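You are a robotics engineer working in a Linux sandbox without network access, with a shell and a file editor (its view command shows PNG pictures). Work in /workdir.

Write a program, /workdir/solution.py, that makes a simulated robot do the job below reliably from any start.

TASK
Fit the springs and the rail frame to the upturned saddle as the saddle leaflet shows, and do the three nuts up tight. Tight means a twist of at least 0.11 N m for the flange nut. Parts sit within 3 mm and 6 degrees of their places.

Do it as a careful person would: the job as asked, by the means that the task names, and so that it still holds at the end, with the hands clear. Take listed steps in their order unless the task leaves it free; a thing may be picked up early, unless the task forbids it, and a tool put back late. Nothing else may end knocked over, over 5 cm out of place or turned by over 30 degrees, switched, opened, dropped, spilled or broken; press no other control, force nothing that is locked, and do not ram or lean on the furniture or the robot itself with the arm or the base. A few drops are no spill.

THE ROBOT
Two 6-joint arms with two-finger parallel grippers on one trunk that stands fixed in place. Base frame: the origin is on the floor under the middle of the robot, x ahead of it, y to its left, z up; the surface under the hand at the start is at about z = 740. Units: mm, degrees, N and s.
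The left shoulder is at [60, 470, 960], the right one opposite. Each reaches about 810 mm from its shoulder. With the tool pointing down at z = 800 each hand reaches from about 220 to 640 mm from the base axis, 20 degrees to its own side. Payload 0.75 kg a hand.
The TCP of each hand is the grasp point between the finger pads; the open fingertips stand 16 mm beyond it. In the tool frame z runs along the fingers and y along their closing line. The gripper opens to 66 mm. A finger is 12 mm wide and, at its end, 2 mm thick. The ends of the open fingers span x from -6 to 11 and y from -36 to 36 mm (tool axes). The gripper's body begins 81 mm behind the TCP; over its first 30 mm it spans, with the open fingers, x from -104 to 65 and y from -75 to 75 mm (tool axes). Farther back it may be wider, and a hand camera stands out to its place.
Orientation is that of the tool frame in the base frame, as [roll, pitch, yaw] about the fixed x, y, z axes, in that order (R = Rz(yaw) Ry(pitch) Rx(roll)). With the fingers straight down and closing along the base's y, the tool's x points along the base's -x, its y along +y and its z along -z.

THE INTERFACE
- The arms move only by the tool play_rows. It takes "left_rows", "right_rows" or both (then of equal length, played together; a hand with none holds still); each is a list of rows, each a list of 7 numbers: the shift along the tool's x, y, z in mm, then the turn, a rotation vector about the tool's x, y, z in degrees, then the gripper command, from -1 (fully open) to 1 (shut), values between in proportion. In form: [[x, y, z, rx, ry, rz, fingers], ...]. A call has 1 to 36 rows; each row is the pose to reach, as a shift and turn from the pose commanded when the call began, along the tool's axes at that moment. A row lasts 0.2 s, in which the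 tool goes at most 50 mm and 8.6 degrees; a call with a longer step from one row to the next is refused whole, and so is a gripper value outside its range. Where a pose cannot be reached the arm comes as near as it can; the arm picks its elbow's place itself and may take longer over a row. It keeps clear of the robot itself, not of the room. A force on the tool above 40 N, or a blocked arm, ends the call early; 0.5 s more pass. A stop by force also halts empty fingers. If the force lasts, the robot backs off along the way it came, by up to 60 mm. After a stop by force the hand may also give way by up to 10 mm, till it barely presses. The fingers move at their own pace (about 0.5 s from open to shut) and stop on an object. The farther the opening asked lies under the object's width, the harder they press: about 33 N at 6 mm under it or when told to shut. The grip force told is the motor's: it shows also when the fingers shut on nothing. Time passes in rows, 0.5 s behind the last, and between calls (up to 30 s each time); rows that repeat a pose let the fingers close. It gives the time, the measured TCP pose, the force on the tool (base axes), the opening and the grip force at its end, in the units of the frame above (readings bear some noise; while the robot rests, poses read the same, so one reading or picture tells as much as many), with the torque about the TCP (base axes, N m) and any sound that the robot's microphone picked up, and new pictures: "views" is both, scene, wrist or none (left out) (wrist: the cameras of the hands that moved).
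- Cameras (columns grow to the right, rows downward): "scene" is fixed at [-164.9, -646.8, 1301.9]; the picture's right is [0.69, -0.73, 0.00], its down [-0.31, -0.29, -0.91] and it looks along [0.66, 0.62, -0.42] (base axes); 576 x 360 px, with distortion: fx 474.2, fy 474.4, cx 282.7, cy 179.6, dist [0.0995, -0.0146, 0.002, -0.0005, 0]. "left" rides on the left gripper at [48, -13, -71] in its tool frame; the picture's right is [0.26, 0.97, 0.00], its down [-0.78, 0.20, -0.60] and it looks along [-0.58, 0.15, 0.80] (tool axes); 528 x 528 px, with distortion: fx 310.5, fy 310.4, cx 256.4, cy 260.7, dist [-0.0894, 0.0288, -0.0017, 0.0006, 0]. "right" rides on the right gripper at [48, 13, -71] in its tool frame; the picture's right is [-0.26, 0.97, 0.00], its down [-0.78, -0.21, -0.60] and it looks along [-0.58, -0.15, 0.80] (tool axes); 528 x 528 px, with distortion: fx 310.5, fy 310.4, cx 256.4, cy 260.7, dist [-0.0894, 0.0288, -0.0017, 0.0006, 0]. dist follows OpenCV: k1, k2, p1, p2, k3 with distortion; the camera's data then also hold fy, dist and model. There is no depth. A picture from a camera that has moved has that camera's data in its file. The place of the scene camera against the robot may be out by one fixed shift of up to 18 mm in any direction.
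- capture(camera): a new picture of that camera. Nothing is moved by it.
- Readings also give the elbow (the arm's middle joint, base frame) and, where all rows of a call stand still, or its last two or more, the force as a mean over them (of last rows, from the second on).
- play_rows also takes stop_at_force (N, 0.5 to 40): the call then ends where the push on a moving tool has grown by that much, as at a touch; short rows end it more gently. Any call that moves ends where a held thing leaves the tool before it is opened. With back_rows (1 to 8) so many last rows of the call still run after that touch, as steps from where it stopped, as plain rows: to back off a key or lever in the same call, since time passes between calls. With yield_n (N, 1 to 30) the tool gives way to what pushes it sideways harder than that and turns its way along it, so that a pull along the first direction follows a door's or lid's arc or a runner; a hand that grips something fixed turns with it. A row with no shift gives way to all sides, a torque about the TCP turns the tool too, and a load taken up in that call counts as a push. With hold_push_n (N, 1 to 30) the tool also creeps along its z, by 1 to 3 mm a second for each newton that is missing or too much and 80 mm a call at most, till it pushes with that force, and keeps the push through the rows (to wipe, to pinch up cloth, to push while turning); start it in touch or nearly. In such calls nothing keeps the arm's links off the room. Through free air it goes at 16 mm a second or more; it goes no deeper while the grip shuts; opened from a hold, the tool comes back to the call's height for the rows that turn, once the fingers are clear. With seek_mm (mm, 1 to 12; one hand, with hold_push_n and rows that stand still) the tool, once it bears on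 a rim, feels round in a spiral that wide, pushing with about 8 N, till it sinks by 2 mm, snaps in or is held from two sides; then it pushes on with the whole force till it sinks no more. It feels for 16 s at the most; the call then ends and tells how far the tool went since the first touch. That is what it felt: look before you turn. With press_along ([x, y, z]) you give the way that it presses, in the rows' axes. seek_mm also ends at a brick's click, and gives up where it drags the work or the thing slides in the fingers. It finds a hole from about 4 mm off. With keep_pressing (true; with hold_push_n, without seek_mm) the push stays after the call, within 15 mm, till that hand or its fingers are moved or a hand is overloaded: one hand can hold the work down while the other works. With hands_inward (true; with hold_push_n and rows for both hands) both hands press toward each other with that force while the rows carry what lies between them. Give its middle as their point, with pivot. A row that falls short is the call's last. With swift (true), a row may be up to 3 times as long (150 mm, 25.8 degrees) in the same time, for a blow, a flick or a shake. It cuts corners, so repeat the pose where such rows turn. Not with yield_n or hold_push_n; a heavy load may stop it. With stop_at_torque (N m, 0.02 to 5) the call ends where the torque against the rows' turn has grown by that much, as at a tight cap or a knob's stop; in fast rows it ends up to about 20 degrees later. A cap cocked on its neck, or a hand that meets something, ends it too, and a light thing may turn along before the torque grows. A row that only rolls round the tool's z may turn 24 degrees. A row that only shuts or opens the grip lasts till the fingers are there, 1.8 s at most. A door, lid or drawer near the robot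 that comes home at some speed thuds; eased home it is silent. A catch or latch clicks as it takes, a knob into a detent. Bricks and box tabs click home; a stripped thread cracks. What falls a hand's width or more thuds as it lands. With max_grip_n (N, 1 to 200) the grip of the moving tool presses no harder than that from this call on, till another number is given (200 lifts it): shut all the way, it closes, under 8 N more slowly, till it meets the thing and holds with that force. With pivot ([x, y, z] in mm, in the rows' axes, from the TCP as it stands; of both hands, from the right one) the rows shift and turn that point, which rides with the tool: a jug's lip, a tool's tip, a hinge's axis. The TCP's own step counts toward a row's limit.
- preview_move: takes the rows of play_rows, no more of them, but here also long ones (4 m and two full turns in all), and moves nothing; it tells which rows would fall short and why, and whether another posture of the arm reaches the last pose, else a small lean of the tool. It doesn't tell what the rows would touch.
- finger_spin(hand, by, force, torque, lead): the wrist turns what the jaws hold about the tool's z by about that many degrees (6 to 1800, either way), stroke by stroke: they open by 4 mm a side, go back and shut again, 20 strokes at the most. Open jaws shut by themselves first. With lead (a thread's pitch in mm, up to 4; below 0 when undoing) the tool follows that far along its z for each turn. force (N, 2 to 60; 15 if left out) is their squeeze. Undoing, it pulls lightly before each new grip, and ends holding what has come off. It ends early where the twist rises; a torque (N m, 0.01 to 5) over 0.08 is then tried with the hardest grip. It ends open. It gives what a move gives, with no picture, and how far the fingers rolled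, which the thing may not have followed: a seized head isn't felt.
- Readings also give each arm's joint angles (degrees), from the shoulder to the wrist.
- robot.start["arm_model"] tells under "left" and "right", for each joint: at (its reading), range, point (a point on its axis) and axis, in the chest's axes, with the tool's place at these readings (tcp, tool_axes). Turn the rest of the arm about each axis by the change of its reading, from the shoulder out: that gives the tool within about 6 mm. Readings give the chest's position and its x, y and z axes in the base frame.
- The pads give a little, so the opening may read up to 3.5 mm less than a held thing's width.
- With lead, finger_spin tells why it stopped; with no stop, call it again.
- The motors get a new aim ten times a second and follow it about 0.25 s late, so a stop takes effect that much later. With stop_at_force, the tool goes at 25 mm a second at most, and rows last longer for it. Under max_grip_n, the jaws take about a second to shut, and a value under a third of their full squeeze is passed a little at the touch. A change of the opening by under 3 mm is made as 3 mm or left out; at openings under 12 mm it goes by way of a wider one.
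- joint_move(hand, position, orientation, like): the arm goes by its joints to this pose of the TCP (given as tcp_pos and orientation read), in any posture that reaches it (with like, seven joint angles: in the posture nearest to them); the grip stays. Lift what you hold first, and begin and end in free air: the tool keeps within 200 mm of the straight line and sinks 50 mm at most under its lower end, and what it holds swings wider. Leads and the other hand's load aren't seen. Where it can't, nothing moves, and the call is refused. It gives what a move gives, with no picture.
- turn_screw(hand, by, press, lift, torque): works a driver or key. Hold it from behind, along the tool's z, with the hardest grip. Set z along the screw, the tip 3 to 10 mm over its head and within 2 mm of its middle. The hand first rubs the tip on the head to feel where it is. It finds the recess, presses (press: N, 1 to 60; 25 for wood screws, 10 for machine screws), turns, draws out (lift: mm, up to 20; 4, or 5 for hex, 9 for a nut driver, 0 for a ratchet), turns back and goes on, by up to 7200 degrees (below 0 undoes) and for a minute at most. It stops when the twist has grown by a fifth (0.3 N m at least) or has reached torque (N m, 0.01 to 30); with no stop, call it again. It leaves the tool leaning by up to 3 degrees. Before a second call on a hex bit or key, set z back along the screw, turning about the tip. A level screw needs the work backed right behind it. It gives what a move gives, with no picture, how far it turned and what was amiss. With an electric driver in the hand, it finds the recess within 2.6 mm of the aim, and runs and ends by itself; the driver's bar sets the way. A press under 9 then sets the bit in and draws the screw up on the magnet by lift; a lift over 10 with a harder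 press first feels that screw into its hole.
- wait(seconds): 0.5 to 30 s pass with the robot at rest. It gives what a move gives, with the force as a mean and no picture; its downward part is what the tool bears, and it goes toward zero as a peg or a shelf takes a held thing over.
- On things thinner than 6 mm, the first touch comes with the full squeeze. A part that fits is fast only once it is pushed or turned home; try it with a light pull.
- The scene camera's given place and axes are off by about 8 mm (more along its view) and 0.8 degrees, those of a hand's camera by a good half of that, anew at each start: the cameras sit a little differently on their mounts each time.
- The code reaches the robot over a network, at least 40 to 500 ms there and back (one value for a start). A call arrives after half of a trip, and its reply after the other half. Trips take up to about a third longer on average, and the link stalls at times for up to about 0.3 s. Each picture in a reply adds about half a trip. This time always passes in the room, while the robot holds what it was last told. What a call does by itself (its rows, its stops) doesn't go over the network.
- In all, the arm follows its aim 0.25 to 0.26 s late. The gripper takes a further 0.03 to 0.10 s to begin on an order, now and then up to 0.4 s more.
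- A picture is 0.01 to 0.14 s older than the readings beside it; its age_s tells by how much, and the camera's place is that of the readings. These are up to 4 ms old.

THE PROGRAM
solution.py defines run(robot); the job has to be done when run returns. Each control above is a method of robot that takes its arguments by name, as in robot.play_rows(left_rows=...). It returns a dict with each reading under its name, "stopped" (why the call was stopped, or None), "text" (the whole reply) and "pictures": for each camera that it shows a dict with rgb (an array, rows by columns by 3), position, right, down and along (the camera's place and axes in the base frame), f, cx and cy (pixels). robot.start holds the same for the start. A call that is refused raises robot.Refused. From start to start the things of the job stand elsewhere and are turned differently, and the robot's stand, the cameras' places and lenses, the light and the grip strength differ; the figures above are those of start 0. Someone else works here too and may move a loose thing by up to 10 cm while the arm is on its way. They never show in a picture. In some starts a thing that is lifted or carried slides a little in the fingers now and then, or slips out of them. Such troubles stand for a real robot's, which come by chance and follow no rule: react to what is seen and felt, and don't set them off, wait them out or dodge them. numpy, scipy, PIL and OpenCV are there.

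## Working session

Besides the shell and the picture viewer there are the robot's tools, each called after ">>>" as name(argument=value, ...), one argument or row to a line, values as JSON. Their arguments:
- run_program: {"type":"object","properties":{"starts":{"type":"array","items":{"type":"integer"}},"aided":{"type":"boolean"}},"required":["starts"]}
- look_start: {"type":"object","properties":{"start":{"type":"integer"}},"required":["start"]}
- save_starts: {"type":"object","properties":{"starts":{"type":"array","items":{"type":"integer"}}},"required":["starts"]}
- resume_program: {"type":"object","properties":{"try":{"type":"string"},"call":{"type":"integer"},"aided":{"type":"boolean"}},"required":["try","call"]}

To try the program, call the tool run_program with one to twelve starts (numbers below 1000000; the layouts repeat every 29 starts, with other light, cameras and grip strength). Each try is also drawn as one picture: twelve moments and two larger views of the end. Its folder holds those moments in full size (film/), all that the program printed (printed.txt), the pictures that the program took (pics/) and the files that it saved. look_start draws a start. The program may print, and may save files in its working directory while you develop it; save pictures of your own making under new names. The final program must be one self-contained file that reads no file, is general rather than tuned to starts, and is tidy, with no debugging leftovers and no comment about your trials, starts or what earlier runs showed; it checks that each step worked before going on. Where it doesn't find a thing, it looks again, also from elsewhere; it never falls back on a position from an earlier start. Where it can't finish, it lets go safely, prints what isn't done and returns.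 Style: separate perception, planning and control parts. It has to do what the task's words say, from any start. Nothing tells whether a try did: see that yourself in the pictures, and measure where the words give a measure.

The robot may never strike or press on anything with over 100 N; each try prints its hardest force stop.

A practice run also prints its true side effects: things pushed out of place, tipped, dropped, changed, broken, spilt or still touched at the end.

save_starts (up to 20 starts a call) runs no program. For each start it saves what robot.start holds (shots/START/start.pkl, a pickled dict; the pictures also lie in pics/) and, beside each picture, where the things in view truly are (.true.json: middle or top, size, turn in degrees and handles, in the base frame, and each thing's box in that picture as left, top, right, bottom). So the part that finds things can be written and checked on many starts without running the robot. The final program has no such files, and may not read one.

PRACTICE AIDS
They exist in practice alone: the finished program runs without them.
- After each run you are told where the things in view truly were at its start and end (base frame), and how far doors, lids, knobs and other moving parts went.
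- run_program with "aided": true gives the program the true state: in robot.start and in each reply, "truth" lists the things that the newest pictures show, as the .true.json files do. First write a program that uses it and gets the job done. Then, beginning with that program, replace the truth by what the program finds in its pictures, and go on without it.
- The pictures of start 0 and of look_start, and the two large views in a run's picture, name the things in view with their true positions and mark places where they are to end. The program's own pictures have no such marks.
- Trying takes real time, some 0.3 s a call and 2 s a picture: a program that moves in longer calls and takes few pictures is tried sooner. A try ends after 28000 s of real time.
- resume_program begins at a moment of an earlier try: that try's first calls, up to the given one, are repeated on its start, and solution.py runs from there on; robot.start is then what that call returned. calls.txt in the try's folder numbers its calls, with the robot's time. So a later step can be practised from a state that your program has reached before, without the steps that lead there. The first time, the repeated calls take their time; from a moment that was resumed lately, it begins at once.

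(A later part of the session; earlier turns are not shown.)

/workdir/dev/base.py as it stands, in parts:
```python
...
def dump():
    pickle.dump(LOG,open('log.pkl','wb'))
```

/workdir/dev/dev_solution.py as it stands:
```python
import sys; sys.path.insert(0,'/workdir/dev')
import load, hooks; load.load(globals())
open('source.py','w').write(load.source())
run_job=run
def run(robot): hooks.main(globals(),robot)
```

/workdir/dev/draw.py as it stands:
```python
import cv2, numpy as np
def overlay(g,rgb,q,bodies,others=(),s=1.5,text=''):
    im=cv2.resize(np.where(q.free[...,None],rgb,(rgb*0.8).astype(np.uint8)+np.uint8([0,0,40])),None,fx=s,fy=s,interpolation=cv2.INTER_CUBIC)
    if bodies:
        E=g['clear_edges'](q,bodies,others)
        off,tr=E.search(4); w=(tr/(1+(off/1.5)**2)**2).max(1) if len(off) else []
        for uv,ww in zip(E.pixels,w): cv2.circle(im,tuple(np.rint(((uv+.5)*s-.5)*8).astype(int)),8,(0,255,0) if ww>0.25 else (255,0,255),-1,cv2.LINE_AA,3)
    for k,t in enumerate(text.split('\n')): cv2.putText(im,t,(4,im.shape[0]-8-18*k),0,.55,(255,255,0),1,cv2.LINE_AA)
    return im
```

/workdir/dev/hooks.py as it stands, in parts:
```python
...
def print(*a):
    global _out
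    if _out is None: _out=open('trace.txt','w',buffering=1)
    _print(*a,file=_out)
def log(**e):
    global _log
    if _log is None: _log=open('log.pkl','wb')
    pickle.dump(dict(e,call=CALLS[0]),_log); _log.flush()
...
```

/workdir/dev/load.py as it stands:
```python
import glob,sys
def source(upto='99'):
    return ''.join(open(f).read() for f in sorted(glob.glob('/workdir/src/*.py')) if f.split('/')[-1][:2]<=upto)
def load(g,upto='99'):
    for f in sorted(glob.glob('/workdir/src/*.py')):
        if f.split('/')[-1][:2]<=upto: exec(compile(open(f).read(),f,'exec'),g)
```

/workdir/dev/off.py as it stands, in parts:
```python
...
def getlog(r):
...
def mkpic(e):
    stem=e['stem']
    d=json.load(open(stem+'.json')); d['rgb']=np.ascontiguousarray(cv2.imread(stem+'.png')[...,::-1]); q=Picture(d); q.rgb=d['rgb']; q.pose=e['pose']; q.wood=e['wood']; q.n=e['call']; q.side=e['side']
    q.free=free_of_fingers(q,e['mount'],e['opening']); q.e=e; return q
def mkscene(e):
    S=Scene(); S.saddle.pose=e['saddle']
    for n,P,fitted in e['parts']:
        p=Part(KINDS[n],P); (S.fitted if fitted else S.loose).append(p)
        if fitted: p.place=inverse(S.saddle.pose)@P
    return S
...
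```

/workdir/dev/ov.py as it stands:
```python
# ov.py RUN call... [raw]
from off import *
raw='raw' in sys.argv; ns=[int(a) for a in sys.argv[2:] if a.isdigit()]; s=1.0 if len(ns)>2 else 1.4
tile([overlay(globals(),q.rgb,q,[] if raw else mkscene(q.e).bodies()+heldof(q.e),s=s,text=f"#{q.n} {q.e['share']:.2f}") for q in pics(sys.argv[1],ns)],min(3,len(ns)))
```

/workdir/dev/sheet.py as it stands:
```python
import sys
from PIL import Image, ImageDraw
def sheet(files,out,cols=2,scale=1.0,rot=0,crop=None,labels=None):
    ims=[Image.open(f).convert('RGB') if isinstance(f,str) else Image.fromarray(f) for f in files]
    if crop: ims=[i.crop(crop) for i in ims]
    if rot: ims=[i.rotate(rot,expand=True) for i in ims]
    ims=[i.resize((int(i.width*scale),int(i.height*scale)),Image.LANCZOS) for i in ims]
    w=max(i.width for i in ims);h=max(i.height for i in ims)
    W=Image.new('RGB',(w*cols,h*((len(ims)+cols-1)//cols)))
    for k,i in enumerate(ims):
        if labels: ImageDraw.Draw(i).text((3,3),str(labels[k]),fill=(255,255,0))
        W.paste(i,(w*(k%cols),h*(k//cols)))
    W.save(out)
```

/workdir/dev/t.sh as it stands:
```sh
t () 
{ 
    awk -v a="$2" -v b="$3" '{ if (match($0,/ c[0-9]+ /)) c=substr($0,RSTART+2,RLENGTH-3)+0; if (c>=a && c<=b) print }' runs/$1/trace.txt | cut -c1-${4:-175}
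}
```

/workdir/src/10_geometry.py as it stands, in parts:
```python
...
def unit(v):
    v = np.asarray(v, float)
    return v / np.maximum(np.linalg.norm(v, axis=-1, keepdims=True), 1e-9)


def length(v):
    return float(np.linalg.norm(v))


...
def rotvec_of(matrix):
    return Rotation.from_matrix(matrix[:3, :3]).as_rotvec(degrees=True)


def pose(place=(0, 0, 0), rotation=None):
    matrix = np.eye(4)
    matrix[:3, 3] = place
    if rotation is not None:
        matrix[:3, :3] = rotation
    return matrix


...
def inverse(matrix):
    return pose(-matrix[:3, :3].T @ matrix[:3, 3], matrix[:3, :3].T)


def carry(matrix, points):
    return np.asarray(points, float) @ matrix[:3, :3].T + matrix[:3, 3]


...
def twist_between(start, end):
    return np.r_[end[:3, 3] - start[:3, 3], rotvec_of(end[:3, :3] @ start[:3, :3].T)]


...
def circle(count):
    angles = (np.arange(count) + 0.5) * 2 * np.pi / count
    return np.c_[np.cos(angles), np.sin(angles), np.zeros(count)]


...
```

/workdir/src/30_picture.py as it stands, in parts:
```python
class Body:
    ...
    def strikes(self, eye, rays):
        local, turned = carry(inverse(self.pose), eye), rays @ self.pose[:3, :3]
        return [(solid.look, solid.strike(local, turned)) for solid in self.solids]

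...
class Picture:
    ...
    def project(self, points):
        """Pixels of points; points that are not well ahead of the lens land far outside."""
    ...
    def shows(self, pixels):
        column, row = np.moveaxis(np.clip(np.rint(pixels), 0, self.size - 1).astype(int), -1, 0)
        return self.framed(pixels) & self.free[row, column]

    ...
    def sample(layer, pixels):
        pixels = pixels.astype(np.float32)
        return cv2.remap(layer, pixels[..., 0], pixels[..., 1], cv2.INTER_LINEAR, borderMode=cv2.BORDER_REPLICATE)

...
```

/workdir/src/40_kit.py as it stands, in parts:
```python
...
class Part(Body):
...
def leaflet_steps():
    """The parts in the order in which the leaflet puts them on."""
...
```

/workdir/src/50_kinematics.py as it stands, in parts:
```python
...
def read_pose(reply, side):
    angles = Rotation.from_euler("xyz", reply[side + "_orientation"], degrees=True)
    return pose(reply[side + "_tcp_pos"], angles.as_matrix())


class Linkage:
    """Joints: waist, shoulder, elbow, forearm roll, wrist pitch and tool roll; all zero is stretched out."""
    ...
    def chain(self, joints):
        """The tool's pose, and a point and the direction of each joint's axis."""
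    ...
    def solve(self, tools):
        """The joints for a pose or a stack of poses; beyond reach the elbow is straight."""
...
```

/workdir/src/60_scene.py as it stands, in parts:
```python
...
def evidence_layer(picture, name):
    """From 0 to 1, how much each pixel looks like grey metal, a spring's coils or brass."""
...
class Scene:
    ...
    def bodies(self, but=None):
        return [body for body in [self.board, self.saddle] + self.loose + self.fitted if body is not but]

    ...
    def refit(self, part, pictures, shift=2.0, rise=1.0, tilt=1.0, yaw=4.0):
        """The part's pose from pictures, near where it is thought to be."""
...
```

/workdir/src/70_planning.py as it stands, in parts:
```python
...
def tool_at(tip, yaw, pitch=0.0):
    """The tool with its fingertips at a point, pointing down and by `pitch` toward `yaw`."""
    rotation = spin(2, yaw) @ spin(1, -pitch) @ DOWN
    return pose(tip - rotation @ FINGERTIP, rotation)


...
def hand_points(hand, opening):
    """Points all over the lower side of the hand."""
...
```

View /workdir/tmp/a.png

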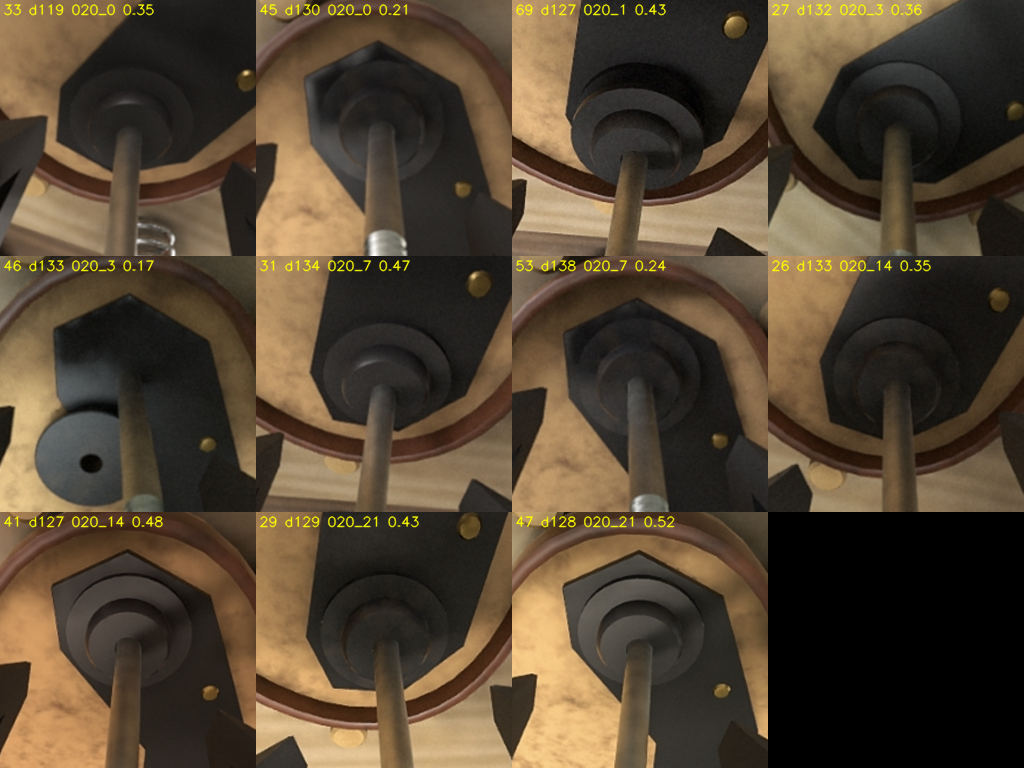

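```bash
cd /workdir; cat > dev/t_seat2.py <<'E'
from off import *
steps=leaflet_steps()
def ringness(cup,q,others):
    out=[]
    for radius,z in ((21,3),(12.8,9)):
        ring=circle(48); spokes=carry(cup.pose,ring[:,None]*(radius+np.arange(-3.75,3.8,.25))[:,None]+z*Z_AXIS)
        px=q.project(spokes); mid=spokes[:,15]
        rays=unit(mid-q.eye); depth=np.linalg.norm(mid-q.eye,axis=1)
        ok=q.shows(px).all(1)&np.all([s>depth-12 for b in others for _,s in b.strikes(q.eye,rays)],0)
        v=np.log(q.sample(q.bright,px)); sl=np.abs(cv2.blur(v[:,2:]-v[:,:-2],(1,3)))
        on=sl[:,10:19].max(1); off=np.median(sl,1)
        out.append((np.median((on/(off+.002))[ok]) if ok.sum()>5 else 0, ok.sum()))
    return out
for r in ('020_0','020_1','020_3','020_7','020_14','020_21'):
    L=getlog(r); S=[e for e in L if e['kind']=='see']
    for e in S:
        if e['held']: continue
        sc=mkscene(e)
        if len(sc.fitted)>2 : continue
        q=None
        for k,st in enumerate(steps[:2]):
            cup=Part(LOWER_CUP,sc.saddle.pose@st.place); d=length(e['pose'][:3,3]-cup.pose[:3,3])
            if d>260: continue
            q=q or mkpic(e)
            o=ringness(cup,q,[b for b in sc.bodies() if not (isinstance(b,Part) and b.kind is LOWER_CUP)])
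            if min(o[0][1],o[1][1])>15: print(r,e['call'],k,'PRESENT' if len(sc.fitted)>k else 'absent ',f'd{d:.0f} {o[0][0]:.1f} {o[1][0]:.1f} n',o[0][1],o[1][1])
E
cd dev; python3 t_seat2.py | sort -k4,4 -s | head -60; cd ..; grep -h "fit(check_seat)\|^STEP fit" runs/020_start*/trace.txt | awk '/^STEP/{n=$3" "$4} /check_seat/{print n, $3,$4,$5,$6,$7,$8,$9,$10,$11,$12,$13}' | sort | grep -v ^lower
```

```text
020_0 33 0 PRESENT d122 5.6 3.5 n 44 42
020_0 34 0 PRESENT d245 2.0 2.0 n 45 43
020_0 35 0 PRESENT d227 1.8 1.9 n 45 43
020_0 45 0 PRESENT d206 2.5 2.2 n 31 43
020_0 45 1 PRESENT d133 3.7 4.5 n 44 42
020_1 69 0 PRESENT d130 3.0 3.8 n 44 42
020_1 84 0 PRESENT d255 2.7 2.7 n 45 43
020_1 85 0 PRESENT d170 3.2 2.8 n 44 42
020_1 114 0 PRESENT d234 3.3 3.4 n 37 34
020_1 115 0 PRESENT d208 3.4 2.1 n 44 42
020_1 144 0 PRESENT d244 3.1 3.0 n 35 38
020_1 173 0 PRESENT d255 2.5 2.6 n 45 43
020_1 174 0 PRESENT d171 3.1 3.2 n 44 42
020_1 203 0 PRESENT d231 3.5 5.2 n 35 30
020_1 204 0 PRESENT d212 4.2 2.3 n 44 42
020_1 233 0 PRESENT d247 3.8 3.0 n 34 43
020_1 262 0 PRESENT d253 2.7 2.7 n 45 43
020_1 263 0 PRESENT d170 2.5 2.4 n 45 43
020_1 292 0 PRESENT d231 2.8 5.2 n 35 30
020_1 293 0 PRESENT d211 4.0 1.7 n 44 42
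020_3 27 0 PRESENT d136 6.4 4.2 n 44 42
020_3 28 0 PRESENT d250 2.6 2.1 n 45 43
020_3 29 0 PRESENT d234 2.0 2.1 n 45 43
020_3 46 0 PRESENT d212 2.4 1.8 n 20 31
020_3 46 1 PRESENT d137 1.7 2.0 n 44 42
020_7 31 0 PRESENT d137 8.1 2.8 n 45 43
020_7 42 0 PRESENT d258 2.2 1.9 n 44 42
020_7 43 0 PRESENT d239 2.2 2.0 n 44 42
020_7 53 0 PRESENT d216 2.8 2.1 n 27 43
020_7 53 1 PRESENT d141 5.5 4.5 n 44 42
020_14 26 0 PRESENT d137 5.9 4.0 n 44 42
020_14 28 0 PRESENT d220 2.9 3.1 n 44 43
020_14 29 0 PRESENT d201 2.2 3.0 n 30 36
020_14 41 0 PRESENT d216 2.2 2.0 n 31 38
020_14 41 1 PRESENT d130 11.8 6.3 n 44 42
020_21 29 0 PRESENT d133 8.2 3.0 n 45 43
020_21 31 0 PRESENT d221 2.3 2.7 n 33 43
020_21 32 0 PRESENT d204 2.2 3.1 n 24 26
020_21 47 0 PRESENT d221 2.2 2.5 n 32 39
020_21 47 1 PRESENT d131 12.1 4.4 n 45 43
020_21 49 1 PRESENT d212 4.1 1.9 n 44 43
020_21 50 1 PRESENT d188 3.3 2.5 n 44 42
020_0 15 0 absent  d218 1.4 1.4 n 45 43
020_0 16 0 absent  d201 1.2 1.4 n 45 43
020_1 36 1 absent  d232 1.1 1.3 n 38 36
020_1 41 0 absent  d233 5.7 3.5 n 41 42
020_1 41 1 absent  d219 1.3 1.6 n 41 38
020_1 42 0 absent  d210 8.7 4.1 n 45 43
020_1 49 1 absent  d253 1.4 1.5 n 23 21
020_1 79 1 absent  d253 1.2 1.5 n 44 42
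020_1 84 1 absent  d194 1.4 1.3 n 45 43
020_1 109 1 absent  d233 1.5 1.2 n 35 36
020_1 114 1 absent  d219 1.3 1.3 n 37 36
020_1 122 1 absent  d256 1.1 1.4 n 23 19
020_1 144 1 absent  d199 1.2 1.2 n 44 42
020_1 168 1 absent  d250 1.4 1.5 n 44 42
020_1 172 1 absent  d254 1.3 1.2 n 25 21
020_1 173 1 absent  d193 1.4 1.2 n 45 43
020_1 198 1 absent  d232 1.1 1.2 n 36 37
020_1 203 1 absent  d216 1.3 1.4 n 36 34
cross brace share 0.80 n 52 d [-0.2 -0.0 -0.0 -0.1 -0.2 -0.3]
cross brace share 0.86 n 64 d [-0.1 0.4 0.8 -0.4 -0.5 0.3]
cross brace share 0.87 n 60 d [0.7 -0.2 0.7 -0.5 -0.9 -0.0]
cross brace share 0.88 n 55 d [0.0 -0.1 0.6 -0.5 -0.5 -0.0]
flange nut share 0.64 n 79 d [0.6 0.1 0.1 0.7 -2.2 -1.2]
flange nut share 0.66 n 67 d [-0.2 -0.2 0.0 -0.9 1.3 5.5]
flange nut share 0.70 n 79 d [0.5 0.1 0.1 0.5 -2.1 -1.7]
flange nut share 0.72 n 67 d [0.9 1.0 -1.6 2.1 0.3 1.0]
flange nut share 0.72 n 72 d [-1.0 -0.4 0.6 0.8 1.5 -2.2]
flange nut share 0.75 n 67 d [1.7 0.9 -1.8 1.4 0.3 -0.9]
flange nut share 0.75 n 69 d [-0.5 -0.4 1.4 1.4 0.2 1.1]
flange nut share 0.77 n 72 d [-0.6 -0.1 0.8 0.9 1.4 0.0]
flange nut share 0.79 n 68 d [0.1 0.9 -0.1 -0.0 0.4 -0.4]
flange nut share 0.80 n 67 d [-1.0 -0.8 1.9 -0.4 0.8 0.1]
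flange nut share 0.80 n 67 d [0.1 0.1 -0.9 0.5 1.2 -0.5]
flange nut share 0.82 n 66 d [-0.4 -0.2 -0.4 0.4 1.2 0.7]
large spring share 0.46 n 145 d [-0.3 -0.8 -1.5 -0.7 -0.4 -0.0]
large spring share 0.54 n 150 d [1.9 -0.1 -1.1 1.2 -0.9 -0.0]
large spring share 0.55 n 113 d [0.3 -0.9 -1.6 -0.8 -0.3 0.0]
large spring share 0.55 n 151 d [-0.6 0.6 -0.3 0.9 -0.2 0.0]
large spring share 0.59 n 152 d [1.2 0.0 -0.1 -0.8 -1.3 0.0]
large spring share 0.64 n 152 d [0.7 -0.9 -0.5 -0.0 -1.3 0.0]
large spring share 0.65 n 151 d [0.8 -0.4 -1.1 0.7 -0.2 -0.0]
large spring share 0.66 n 151 d [-0.3 -0.8 0.4 -1.0 -0.7 0.0]
large spring share 0.68 n 151 d [1.4 -1.2 -0.7 -1.5 -0.7 0.0]
large spring share 0.74 n 115 d [0.3 -2.3 -1.6 -1.1 0.9 0.0]
nose spring share 0.49 n 87 d [0.5 -0.7 0.5 -1.4 -1.1 0.0]
nose spring share 0.57 n 86 d [0.8 0.2 1.0 0.8 -0.9 0.0]
nose spring share 0.61 n 86 d [1.3 0.3 0.1 0.9 -0.7 0.0]
nose spring share 0.65 n 86 d [0.9 0.5 1.0 1.3 -0.0 0.0]
rail frame share 0.52 n 291 d [-0.3 0.3 1.2 -0.4 0.1 0.1]
rail frame share 0.61 n 301 d [-0.0 0.5 1.0 0.1 -0.1 -0.2]
rail frame share 0.69 n 301 d [-0.1 0.2 0.8 -0.0 0.6 0.1]
rail frame share 0.73 n 196 d [-0.1 0.5 1.6 -0.2 0.1 0.1]
upper spring share 0.41 n 93 d [-0.0 0.3 -1.1 0.4 0.3 0.0]
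upper spring share 0.61 n 92 d [-0.6 1.0 0.0 -1.9 -1.3 -0.0]
upper spring share 0.61 n 95 d [0.3 -0.3 -1.2 -0.0 -1.1 -0.0]
upper spring share 0.62 n 92 d [0.4 -0.5 -1.8 -0.1 -0.9 -0.0]
upper spring share 0.64 n 94 d [0.3 -0.7 -0.6 0.6 -0.6 0.0]
upper spring share 0.65 n 94 d [0.3 -0.3 -0.1 0.5 -0.4 -0.0]
upper spring share 0.67 n 97 d [0.6 -0.1 -0.9 0.8 0.8 0.0]
upper spring share 0.69 n 92 d [-0.4 0.5 -0.0 -2.1 -1.7 0.0]
upper spring share 0.70 n 92 d [0.4 -0.2 -0.4 -0.5 2.3 0.0]
upper spring share 0.71 n 95 d [0.4 -0.1 -0.9 0.0 0.4 0.0]
```

```bash
cd /workdir; cat > dev/t_seat3.py <<'E'
from off import *
steps=leaflet_steps()
R={}
for r in ('020_0','020_3','020_7','020_14','020_21'):
    L=getlog(r); S=[e for e in L if e['kind']=='see']
    for e in S:
        if e['held']: continue
        sc=mkscene(e); n=len(sc.fitted); q=None
        for k,st in enumerate(steps):
            if k<2 or k not in (n-1,n,n+1) or (n==12): continue
            if k==n+1 and (steps[n].kind is not st.kind and st.kind is not NOSE_SPRING): continue
            part=Part(st.kind,sc.saddle.pose@st.place); d=length(e['pose'][:3,3]-carry(part.pose,(0,0,st.kind.height)))
            if d>215: continue
            q=q or mkpic(e)
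            if k<n: part=sc.fitted[k]; part.pose=sc.saddle.pose@st.place
            px=q.project(carry(part.pose,st.kind.inside)); ok=q.shows(px)
            if ok.mean()<.5: continue
            ft=sc.refit(part,[q],1.5,3.0,3.0,20.0 if st.kind is NUT else 1.0)
            px=q.project(carry(ft.pose,st.kind.inside)); ok=q.shows(px)
            ev=np.mean(q.sample(evidence_layer(q,st.kind.evidence),px[ok][None]))
            t=twist_between(part.pose,ft.pose)
            R.setdefault((st.kind.name,k<n),[]).append(f'{ft.share:.2f}/{ev:.2f}/d{d:.0f}/z{t[2]:.0f}')
for k in sorted(R): print(k,' '.join(sorted(R[k])))
E
cd dev; time python3 t_seat3.py
```

```text
('cross brace', False) 0.35/0.54/d190/z1 0.39/0.49/d194/z1 0.44/0.48/d150/z1
('cross brace', True) 0.37/0.40/d208/z-9 0.48/0.35/d213/z-7 0.49/0.98/d195/z-0 0.80/0.95/d110/z0 0.86/0.97/d129/z1 0.87/0.94/d122/z1 0.88/0.90/d122/z1 0.91/0.95/d156/z1 0.96/1.00/d213/z0
('flange nut', False) 0.06/0.00/d140/z-1 0.07/0.00/d185/z-3 0.12/0.22/d159/z3 0.13/0.16/d180/z5 0.16/0.00/d167/z-7 0.20/0.00/d172/z-8 0.20/0.11/d50/z-3 0.22/0.00/d206/z0 0.25/0.00/d88/z-0 0.29/0.77/d162/z3 0.33/0.20/d161/z-4 0.36/0.00/d114/z-4 0.39/0.00/d196/z-3
('flange nut', True) 0.62/0.87/d125/z-1 0.68/0.84/d123/z-1 0.69/0.84/d123/z-2 0.69/0.84/d123/z1 0.74/0.87/d120/z2 0.76/0.87/d119/z-0 0.76/0.88/d119/z-2 0.76/0.91/d124/z0
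('large spring', False) 0.09/0.02/d76/z-1 0.09/0.03/d86/z-2 0.10/0.01/d185/z-5 0.13/0.10/d87/z1 0.13/0.16/d197/z-5 0.14/0.06/d83/z4 0.15/0.00/d174/z-5 0.15/0.08/d191/z-3 0.17/0.01/d181/z-5 0.17/0.04/d81/z-4 0.19/0.08/d179/z-5 0.26/0.21/d165/z-6
('large spring', True) 0.48/0.65/d118/z-2 0.54/0.51/d104/z-1 0.55/0.72/d108/z-0 0.56/0.54/d110/z-2 0.60/0.52/d104/z-0 0.64/0.68/d112/z-1 0.65/0.77/d107/z-1 0.67/0.91/d108/z1 0.68/0.65/d104/z-1 0.74/0.53/d109/z-2
('nose spring', False) 0.13/0.05/d200/z-1 0.25/0.19/d204/z-2 0.26/0.20/d203/z-2 0.27/0.19/d203/z-1 0.28/0.19/d203/z-1 0.29/0.18/d203/z-1 0.29/0.21/d202/z-1 0.30/0.18/d201/z-1
('nose spring', True) 0.50/0.66/d118/z1 0.58/0.75/d112/z1 0.60/0.57/d112/z0 0.66/0.54/d112/z1
('rail frame', True) 0.52/0.93/d130/z1 0.61/0.95/d130/z1 0.69/0.91/d123/z1
('upper spring cup', False) 0.23/0.48/d115/z3 0.26/0.64/d107/z4 0.48/0.46/d105/z-5 0.48/0.58/d101/z-5 0.50/0.47/d105/z-6
('upper spring cup', True) 0.43/0.96/d126/z-2 0.62/0.95/d119/z0 0.62/1.00/d124/z-2 0.64/0.80/d176/z0 0.64/0.98/d123/z-1 0.64/1.00/d134/z-1 0.65/0.78/d114/z-0 0.65/0.95/d122/z-1 0.69/0.99/d131/z-0 0.70/0.85/d124/z-0 0.71/0.96/d132/z-1 0.71/0.99/d212/z-0
real	0m8.705s
user	0m15.270s
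sys	0m0.204s
```

```bash
cd /workdir; source dev/t.sh; t 020_start7 186 194 200; grep -h "see#" runs/020_start*/trace.txt | awk '{print $4, $6}' | sort -n | head -14; python3 dev/ov.py 020_7 190 191
```

```text
  r c186 t522 rt775 tip [-133.0 -18.3 9.2] err [0.5 -0.3 0.9 -0.0 0.1 -0.0] q [53 -29 56 3 52 -6] F [-5 -7 -0] tw -0.04 op 13.2
  see#186 right share 0.58 n 127 d [-0.2 -0.2 0.0 -0.0 0.0 0.1] |u| 0.8 sd [0.62 0.58 0.34] saddle [0.8 -0.7 0.5]
    fit(_find_in_hand) #186 share 0.87 n 28 d [0.1 -0.0 -0.1 -0.5 0.2 -0.0] at [-131.8 -17.5 0.7] tilt [0.3 0.3]
    fit(_find_in_hand) #186 share 0.89 n 29 d [-0.1 -0.4 -0.1 -4.2 2.3 -0.1] at [-131.9 -17.8 0.7] tilt [2.4 4.0]
    IN HAND hold [-0.8 -0.8 4.3 0.3 1.0 -0.2] miss [-0.2 0.5 -0.7 0.3 -0.3 -0.0]
  _let_go ()
  r c187 t524 rt777 tip [-133.2 -18.6 9.4] err [0.0 -0.1 0.2 -0.1 0.1 -0.0] q [53 -29 56 3 52 -6] F [-2 -3 -1] tw -0.04 op 13.2
  set_opening 25.0 c188 t525 rt778 -> 25.2 gf 0.0
  r c189 t528 rt780 tip [-133.7 -20.7 52.1] err [0.1 -1.2 -2.2 -0.4 -0.0 0.1] q [53 -33 55 2 58 -6] F [-0 1 -2] tw -0.00 op 25.2
  see#189 right share 0.50 n 387 d [1.1 1.1 -0.6 -0.0 -0.1 0.1] |u| 3.3 sd [0.25 0.25 0.23] saddle [0.2 -0.8 0.1]
    fit(pin_down) #189 share 0.68 n 71 d [-0.5 -0.5 -0.1 0.2 0.7 0.1] at [-132.3 -18.0 0.6] tilt [1.0 0.0]
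    fit(_resight) #189 share 0.73 n 58 d [-0.1 0.0 0.0 0.0 0.0 -0.1] at [-132.1 -17.7 0.0] tilt [0.0 0.0]
  r c190 t533 rt785 tip [-230.3 -389.2 239.2] err [-0.0 -0.4 -0.6 -0.3 0.2 0.1] q [20 -97 108 1 78 22] F [-3 -0 -4] tw 0.00 op 25.2
PLAN flange nut left cost 1.0+0.5 pitch 25->25 yaw 0->-30 from [-132.1 -17.7 0.0] to [35.0 79.4 104.9]
  l c191 t538 rt789 tip [-133.4 -15.7 57.7] err [-1.3 1.8 -3.1 0.3 0.4 0.1] q [-59 -31 53 19 62 -74] F [-4 8 -2] tw 0.02 op 66.0
  see#191 left share 0.41 n 619 d [1.2 0.1 -1.0 -0.2 0.0 0.2] |u| 2.5 sd [0.25 0.26 0.28] saddle [0.7 -1.0 0.2]
    fit(pin_down) #191 share 0.78 n 61 d [-1.3 -0.1 0.7 -1.7 0.2 -0.1] at [-133.4 -17.8 0.7] tilt [0.2 1.7]
    fit(_resight) #191 share 0.79 n 49 d [0.1 -0.1 0.0 -0.0 -0.0 0.1] at [-132.7 -17.6 0.0] tilt [-0.0 -0.0]
  l c192 t540 rt792 tip [-132.3 -17.8 17.6] err [0.6 -0.1 1.5 -0.3 0.1 0.1] q [-59 -27 54 21 58 -77] F [1 0 -1] tw 0.07 op 25.2
SAY c192 t540 rt792 Setback: the board is not where it was.
JOB recover c192 t540 rt792
  l c193 t544 rt795 tip [-133.6 -17.5 132.7] err [-1.0 0.3 -2.5 0.2 0.2 -0.1] q [-59 -36 48 17 71 -69] F [-1 1 -2] tw 0.01 op 25.2
STEP fit flange nut on the far stud c193 t544 rt795
JOB survey c193 t544 rt795
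  jump l c194 t546 rt796 tip [442.0 91.8 963.1] err [-0.4 0.7 -12.4 1.1 0.8 -0.1]
  see#195 left share 0.59 n 929 d [0.2 -0.3 0.0 -0.3 -0.1 0.1] |u| 2.5 sd [0.35 0.40 0.28] saddle [0.7 -1.0 0.5]
0.41 619
0.44 247
0.46 159
0.46 163
0.46 250
0.47 166
0.47 166
0.49 128
0.50 178
0.50 370
0.50 372
0.50 380
0.50 387
0.50 562
```

View /workdir/tmp/a.png

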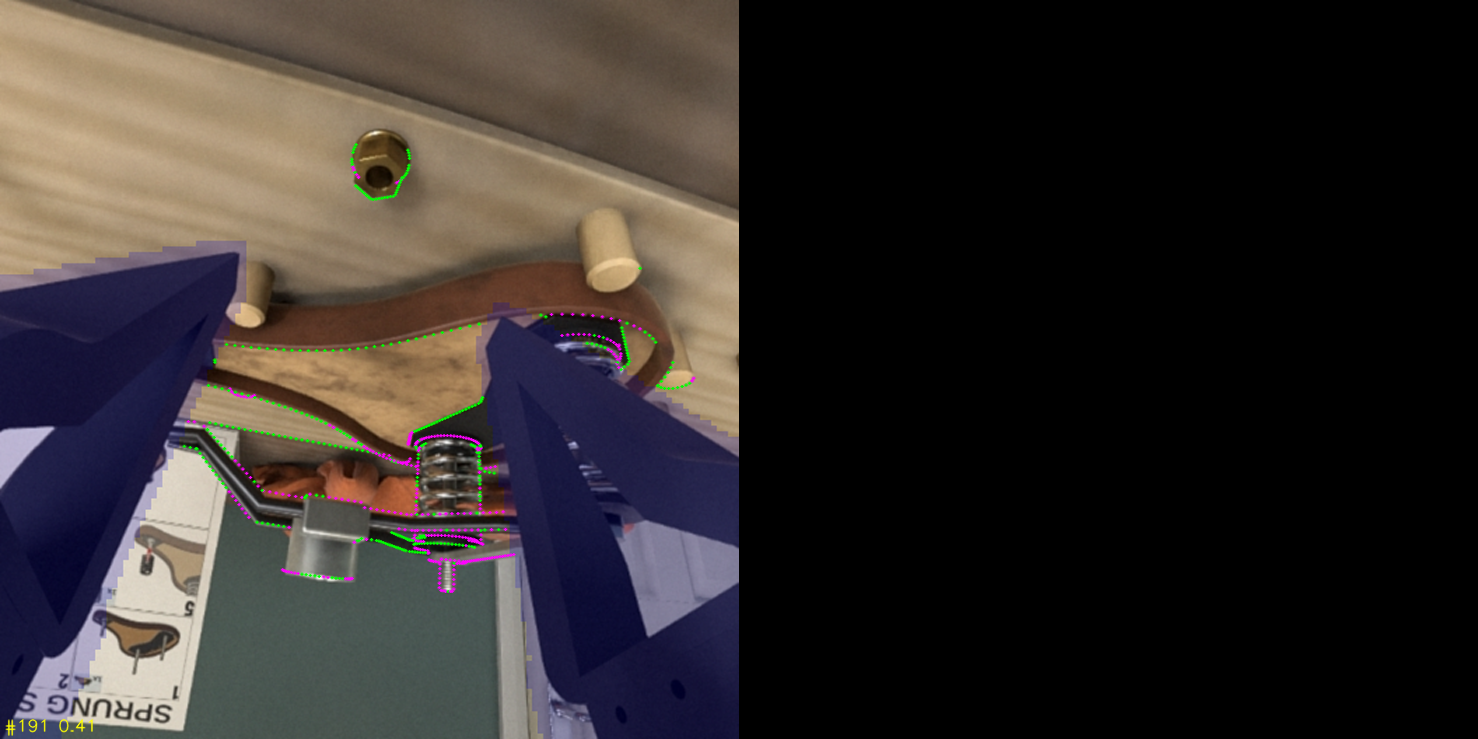

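```bash
cd /workdir; cat > solution.py <<'E'
import sys; sys.path.insert(0,'/workdir/dev')
import load; load.load(globals())
import pickle
def run(robot):
    out=[]; rng=np.random.default_rng(1)
    for side,sign in (('right',1),('left',-1)):
        L=Linkage(robot.start,side); here=read_pose(robot.start,side); n=0
        while n<(260 if sign==1 else 90):
            tip=np.array([rng.uniform(200,480),sign*rng.uniform(-300,300),rng.uniform(745,1000)])
            T=tool_at(tip,rng.uniform(-180,180),rng.choice([0,15,30,45,60,80]))
            q=L.solve(T)
            if not(q[2]>24 and q[4]>14 and abs(q[3])<110 and np.all(q>L.low+4) and np.all(q<L.high-4) and sign*q[0]>50): continue
            n+=1; s=inverse(here)@T
            try: r=robot.preview_move(**{side+'_rows':[[*map(float,s[:3,3]),*map(float,rotvec_of(s)),-1.0]]}); text=r['text']
            except robot.Refused as e: text='REFUSED '+str(e)
            out.append((side,q,T,L.chain(q)[1],text))
    pickle.dump(out,open('probe.pkl','wb'))
    for o in out[:4]: print(o[1].round(0),o[4][:300])
E
```

```text
(no output)
```

>>> run_program(
  starts=[3],
)

```text
start 3: the program ran to its end; ended at 84 s after 350 calls; force stops 0; side effects: none; picture: runs/021_start3/film.png
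truly, at the start (base frame, mm): spring cup middle [385.0, 250.0, 761.0], turned -90.0 degrees; spring cup middle [385.0, 390.0, 757.0], turned -90.0 degrees; large coil spring middle [313.0, 443.0, 770.0], turned 91.0 degrees; spring cup middle [460.0, 250.0, 761.0], turned -90.0 degrees; spring cup middle [460.0, 390.0, 757.0], turned -90.0 degrees; large coil spring middle [460.0, 320.0, 779.0], turned -90.0 degrees; small nose spring middle [301.0, 27.0, 751.0], turned -90.0 degrees; rail frame middle [425.0, -199.0, 773.0], turned -98.0 degrees; cross brace middle [550.0, 345.0, 760.0], turned -90.0 degrees; flange nut middle [555.0, -117.0, 762.0], turned -90.0 degrees; flange nut middle [555.0, -179.0, 762.0], turned -90.0 degrees; flange nut middle [555.0, -241.0, 762.0], turned -90.0 degrees; saddle top middle [455.0, 65.0, 805.0], turned -90.0 degrees; saddle board middle [480.0, 60.0, 764.0], turned -90.0 degrees
truly, at the end (base frame, mm): spring cup middle [385.0, 250.0, 761.0], turned -90.0 degrees; spring cup middle [385.0, 390.0, 757.0], turned -90.0 degrees; large coil spring middle [313.0, 443.0, 770.0], turned 91.0 degrees; spring cup middle [460.0, 250.0, 761.0], turned -90.0 degrees; spring cup middle [460.0, 390.0, 757.0], turned -90.0 degrees; large coil spring middle [460.0, 320.0, 779.0], turned -90.0 degrees; small nose spring middle [301.0, 27.0, 751.0], turned -90.0 degrees; rail frame middle [425.0, -199.0, 773.0], turned -98.0 degrees; cross brace middle [550.0, 345.0, 760.0], turned -90.0 degrees; flange nut middle [555.0, -117.0, 762.0], turned -90.0 degrees; flange nut middle [555.0, -179.0, 762.0], turned -90.0 degrees; flange nut middle [555.0, -241.0, 762.0], turned -90.0 degrees; saddle top middle [455.0, 65.0, 805.0], turned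 -90.0 degrees; saddle board middle [480.0, 60.0, 764.0], turned -90.0 degrees
[ 82. -16.  46. -51.  95. 130.] right hand would fall short: row 1 (row 1: the arm would meet the robot's body; short by 8.0 mm and 3.0 degrees; no clear posture reaches the last pose from here; it does with the tool turned by [9.0, 12.0, 0.0] degrees about the base axes)
[ 68. -55.  71. -16.  99. 148.] every row is in reach
[ 57. -87.  99. -13.  69.  55.] every row is in reach
[  65.  -22.   27.   21.  107. -135.] right hand would fall short: row 1 (row 1: joint 6 at its end (1 is at the shoulder); short by 52.0 mm and 50.0 degrees; another posture of the arm reaches the last pose)
```

```bash
cd /workdir; cp dev/dev_solution.py solution.py; python3 - <<'E'
import pickle,numpy as np,re,collections
np.set_printoptions(precision=0,suppress=True,linewidth=200)
O=pickle.load(open('runs/021_start3/probe.pkl','rb'))
print(collections.Counter(re.sub(r'[-\d.]+','',o[4].split('short by')[0])[-60:] for o in O))
import sys; sys.path.insert(0,'dev')
rows=[]
for side,q,T,P,text in O:
    s=1 if side=='right' else -1
    body="robot's body" in text; ok='every row' in text
    if body or ok: rows.append((s*q[0],body,q,P[2]*(1,s,1),P[4]*(1,s,1),T[:3,3]*(1,s,1),side[0],re.findall(r'short by ([\d.]+) mm',text)))
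for lo in range(50,100,5):
    R=[r for r in rows if lo<=r[0]<lo+5]; print(lo,len(R),sum(r[1] for r in R))
for r in sorted(rows,key=lambda r:r[0]):
    if r[1] and r[0]<78 or (not r[1] and r[0]>78): print(r[1],r[6],r[2],'elbow',r[3],'wrist',r[4],'tcp',r[5],r[7])
E
```

```text
Counter({'every row is in reach': 272, "all short: row  (row : the arm would meet the robot's body; ": 28, 'short: row  (row : joint  at its end ( is at the shoulder); ': 26, 'd fall short: row  (row : the arm would meet the other arm; ': 24})
50 51 0
55 48 0
60 59 3
65 41 0
70 36 4
75 21 6
80 14 3
85 15 5
90 10 4
95 5 3
True r [ 60. -54. 107.   0.  37. 134.] elbow [ 148. -315. 1209.] wrist [ 237. -158.  969.] tcp [ 237. -158.  769.] ['6.0']
True r [ 63. -60. 118. -19.  42. 139.] elbow [ 130. -335. 1225.] wrist [ 202. -193.  971.] tcp [ 227. -238.  778.] ['29.0']
True l [ -64.  -65.  135.   76.   28. -139.] elbow [ 117. -354. 1237.] wrist [ 162. -262.  955.] tcp [ 261. -268.  782.] ['13.0']
True r [ 71. -61. 104.  -2.  32.   7.] elbow [ 108. -330. 1228.] wrist [ 180. -122. 1024.] tcp [202. -75. 831.] ['13.0']
True r [ 72. -40.  75.  -7.  69. 156.] elbow [ 133. -247. 1156.] wrist [210. -13. 984.] tcp [219. -64. 791.] ['20.0']
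True r [ 73. -28.  89. -91.  78. 151.] elbow [ 139. -211. 1102.] wrist [180. -75. 838.] tcp [ 374. -109.  803.] ['8.0']
True l [ -74.  -29.  104.   88.   80. -164.] elbow [ 133. -213. 1109.] wrist [ 155. -136.  820.] tcp [ 345. -189.  785.] ['26.0']
True r [ 76. -42.  94. -38.  88. 154.] elbow [ 116. -249. 1164.] wrist [161. -72. 925.] tcp [ 250. -220.  825.] ['7.0']
True l [-76. -43.  74.  10.  46. -36.] elbow [ 113. -251. 1167.] wrist [ 174.   -2. 1011.] tcp [209.  36. 818.] ['15.0']
True r [ 76. -23.  40.  -7.  86. 152.] elbow [ 126. -197. 1081.] wrist [193.  82. 993.] tcp [208.  32. 800.] ['26.0']
True r [ 78. -35.  77. -30. 100. 155.] elbow [ 113. -224. 1133.] wrist [158.  -9. 929.] tcp [ 226. -168.  829.] ['7.0']
False r [ 78. -42.  57.  -7.  31.  10.] elbow [ 106. -248. 1166.] wrist [ 165.   36. 1091.] tcp [206. 171. 950.] []
False r [ 78. -38.  40. -41.  66.  67.] elbow [ 108. -235. 1150.] wrist [ 168.   58. 1141.] tcp [ 300.  109. 1000.] []
False r [ 79. -39.  49. -19. 104. 141.] elbow [ 107. -236. 1152.] wrist [ 165.   54. 1101.] tcp [210. -36. 928.] []
False r [ 79. -38.  63. -18.  90. 146.] elbow [ 105. -235. 1150.] wrist [ 157.   33. 1026.] tcp [203. -55. 853.] []
False r [ 80. -30.  55. -72.  24.  84.] elbow [ 107. -209. 1113.] wrist [156.  59. 986.] tcp [260. 197. 886.] []
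False r [ 80. -18.  25. -59.  59.  79.] elbow [ 110. -184. 1056.] wrist [ 162.  110. 1021.] tcp [322. 176. 921.] []
False r [ 80. -74. 130. -87.  80. 145.] elbow [  74. -387. 1254.] wrist [ 103. -221. 1005.] tcp [ 298. -245.  971.] []
False r [ 80. -22.  56. -90.  27. 107.] elbow [ 107. -191. 1076.] wrist [149.  54. 907.] tcp [263. 184. 807.] []
False l [ -81.  -20.   58.   84.   81. -128.] elbow [ 106. -186. 1064.] wrist [144.  45. 877.] tcp [340.  25. 842.] []
False l [ -81.  -40.   67.   75.   98. -120.] elbow [  97. -238. 1156.] wrist [ 139.   25. 1019.] tcp [320. -52. 984.] []
False l [ -82.  -34.   61.   94.   61. -116.] elbow [  94. -218. 1129.] wrist [129.  46. 992.] tcp [314. 114. 957.] []
False l [ -84.  -78.  109.   57.   86. -124.] elbow [  67. -404. 1259.] wrist [  94. -150. 1102.] tcp [ 255. -212. 1002.] []
False r [ 84. -24.  51. -93.  61. 115.] elbow [  87. -192. 1085.] wrist [114.  75. 951.] tcp [297. 147. 916.] []
False r [ 85. -54. 104. -83.  83. 139.] elbow [  76. -291. 1208.] wrist [ 94. -98. 979.] tcp [ 290. -121.  944.] []
False r [ 85. -37.  30. -28.  87.  71.] elbow [  82. -226. 1144.] wrist [ 109.   70. 1179.] tcp [ 206.   93. 1006.] []
False r [ 85. -39.  67. -59.  84. 119.] elbow [  81. -232. 1151.] wrist [ 105.   30. 1009.] tcp [272. -15. 909.] []
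False l [ -85.  -26.   45.   88.   64. -106.] elbow [  84. -196. 1095.] wrist [ 109.   87. 1000.] tcp [296. 150. 965.] []
False r [ 85. -50.  91. -45.  93. 142.] elbow [  76. -275. 1195.] wrist [  95.  -47. 1000.] tcp [ 227. -159.  900.] []
False l [ -86.  -38.   73.   72.   61. -117.] elbow [  79. -228. 1146.] wrist [ 98.  15. 971.] tcp [267.  49. 872.] []
False r [ 86. -53.  94. -57.  82. 134.] elbow [  73. -285. 1203.] wrist [  89.  -62. 1003.] tcp [ 250. -125.  903.] []
False r [ 86. -92. 132. -63.  44. 106.] elbow [  59. -481. 1266.] wrist [  75. -252. 1073.] tcp [ 202. -191.  931.] []
False r [ 86. -36.  87. -99.  70. 141.] elbow [  77. -223. 1139.] wrist [ 89. -37. 905.] tcp [279.  17. 870.] []
False l [ -88.  -37.   61.   82.   84. -114.] elbow [  70. -226. 1144.] wrist [  81.   47. 1021.] tcp [278.  46. 986.] []
False l [ -88.  -66.   96.   44.   79. -121.] elbow [  64. -347. 1240.] wrist [  74.  -85. 1093.] tcp [ 209. -127.  952.] []
False r [ 88. -70. 102. -43.  80. 127.] elbow [  64. -363. 1247.] wrist [  73. -111. 1084.] tcp [ 204. -164.  943.] []
False r [  88.  -34.   78. -100.   65.  134.] elbow [  67. -216. 1130.] wrist [ 73.  -1. 921.] tcp [253.  77. 887.] []
False l [-89. -25.  33.  44.  65. -75.] elbow [  65. -192. 1088.] wrist [  71.  105. 1047.] tcp [197. 168. 906.] []
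False r [ 91. -29.  64. -95.  66. 124.] elbow [  54. -202. 1108.] wrist [ 49.  44. 936.] tcp [228. 124. 902.] []
False r [  92. -100.  135.  -52.   64.  115.] elbow [  62. -522. 1262.] wrist [  54. -276. 1089.] tcp [ 195. -265.  948.] []
False r [ 94. -66. 109. -76.  59. 126.] elbow [  52. -345. 1239.] wrist [  39. -128. 1032.] tcp [203. -73. 932.] []
False r [ 94. -38.  79. -59.  79. 132.] elbow [  42. -230. 1149.] wrist [ 25.  -5. 952.] tcp [196. -30. 852.] []
False l [ -95.  -44.   66.   62.   79. -109.] elbow [  42. -251. 1173.] wrist [  19.   26. 1060.] tcp [192.  39. 960.] []
False r [ 95. -40.  77. -68. 101. 131.] elbow [  40. -237. 1157.] wrist [ 20.   2. 976.] tcp [208. -57. 941.] []
False r [ 98. -81. 116. -63.  76. 123.] elbow [  53. -420. 1262.] wrist [  21. -178. 1087.] tcp [ 193. -168.  988.] []
False r [100. -57. 123. -65.  90. 158.] elbow [  32. -304. 1215.] wrist [  11. -184.  941.] tcp [ 202. -230.  906.] []
```

```bash
cd /workdir/dev; python3 - <<'E'
from off import *
O=pickle.load(open('../runs/021_start3/probe.pkl','rb'))
D=[]
for side,q,T,P,text in O:
    body="robot's body" in text
    if body or 'every row' in text:
        pts=carry(T,hand_points(HANDS[side],66)); fore=np.linspace(P[2],P[4],12)
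        D.append((body,pts,fore,q,T,P))
best=[]
for X in range(150,280,5):
  for Z in range(730,900,5):
    for R in (30,45,60):
      pred=[np.any((p[:,0]<X)&(p[:,2]<Z)) or np.any((fo[:,0]<X+R)&(fo[:,2]<Z+R)) for b,p,fo,*_ in D]
      fn=sum(b and not p for p,(b,*_) in zip(pred,D)); fp=sum(p and not b for p,(b,*_) in zip(pred,D)); best.append((fn+fp,fn,fp,X,Z,R))
print(sorted(best)[:8]); print(sorted(b for b in best if b[1]==0)[:5])
_,_,_,X,Z,R=sorted(best)[0]
for b,p,fo,q,T,P in D:
    pred=np.any((p[:,0]<X)&(p[:,2]<Z)) or np.any((fo[:,0]<X+R)&(fo[:,2]<Z+R))
    if pred!=b: k=np.argmin(np.maximum(p[:,0]-X,p[:,2]-Z)); print(b,q.round(),T[:3,3].round(),P[4].round(),p[k].round())
E
```

```text
[(np.int64(2), 0, np.int64(2), 175, 825, 30), (np.int64(2), 0, np.int64(2), 175, 825, 45), (np.int64(3), 0, np.int64(3), 175, 825, 60), (np.int64(4), 0, np.int64(4), 175, 830, 30), (np.int64(4), 0, np.int64(4), 175, 830, 45), (np.int64(4), 3, np.int64(1), 175, 820, 30), (np.int64(4), 4, np.int64(0), 170, 820, 30), (np.int64(5), 0, np.int64(5), 175, 830, 60)]
[(np.int64(2), 0, np.int64(2), 175, 825, 30), (np.int64(2), 0, np.int64(2), 175, 825, 45), (np.int64(3), 0, np.int64(3), 175, 825, 60), (np.int64(4), 0, np.int64(4), 175, 830, 30), (np.int64(4), 0, np.int64(4), 175, 830, 45)]
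False [ 74. -29.  84. -89.  53. 139.] [349. -28. 759.] [177. -49. 859.] [166. -14. 821.]
False [ 80. -22.  56. -90.  27. 107.] [263. 184. 807.] [149.  54. 907.] [174. 167. 824.]
```

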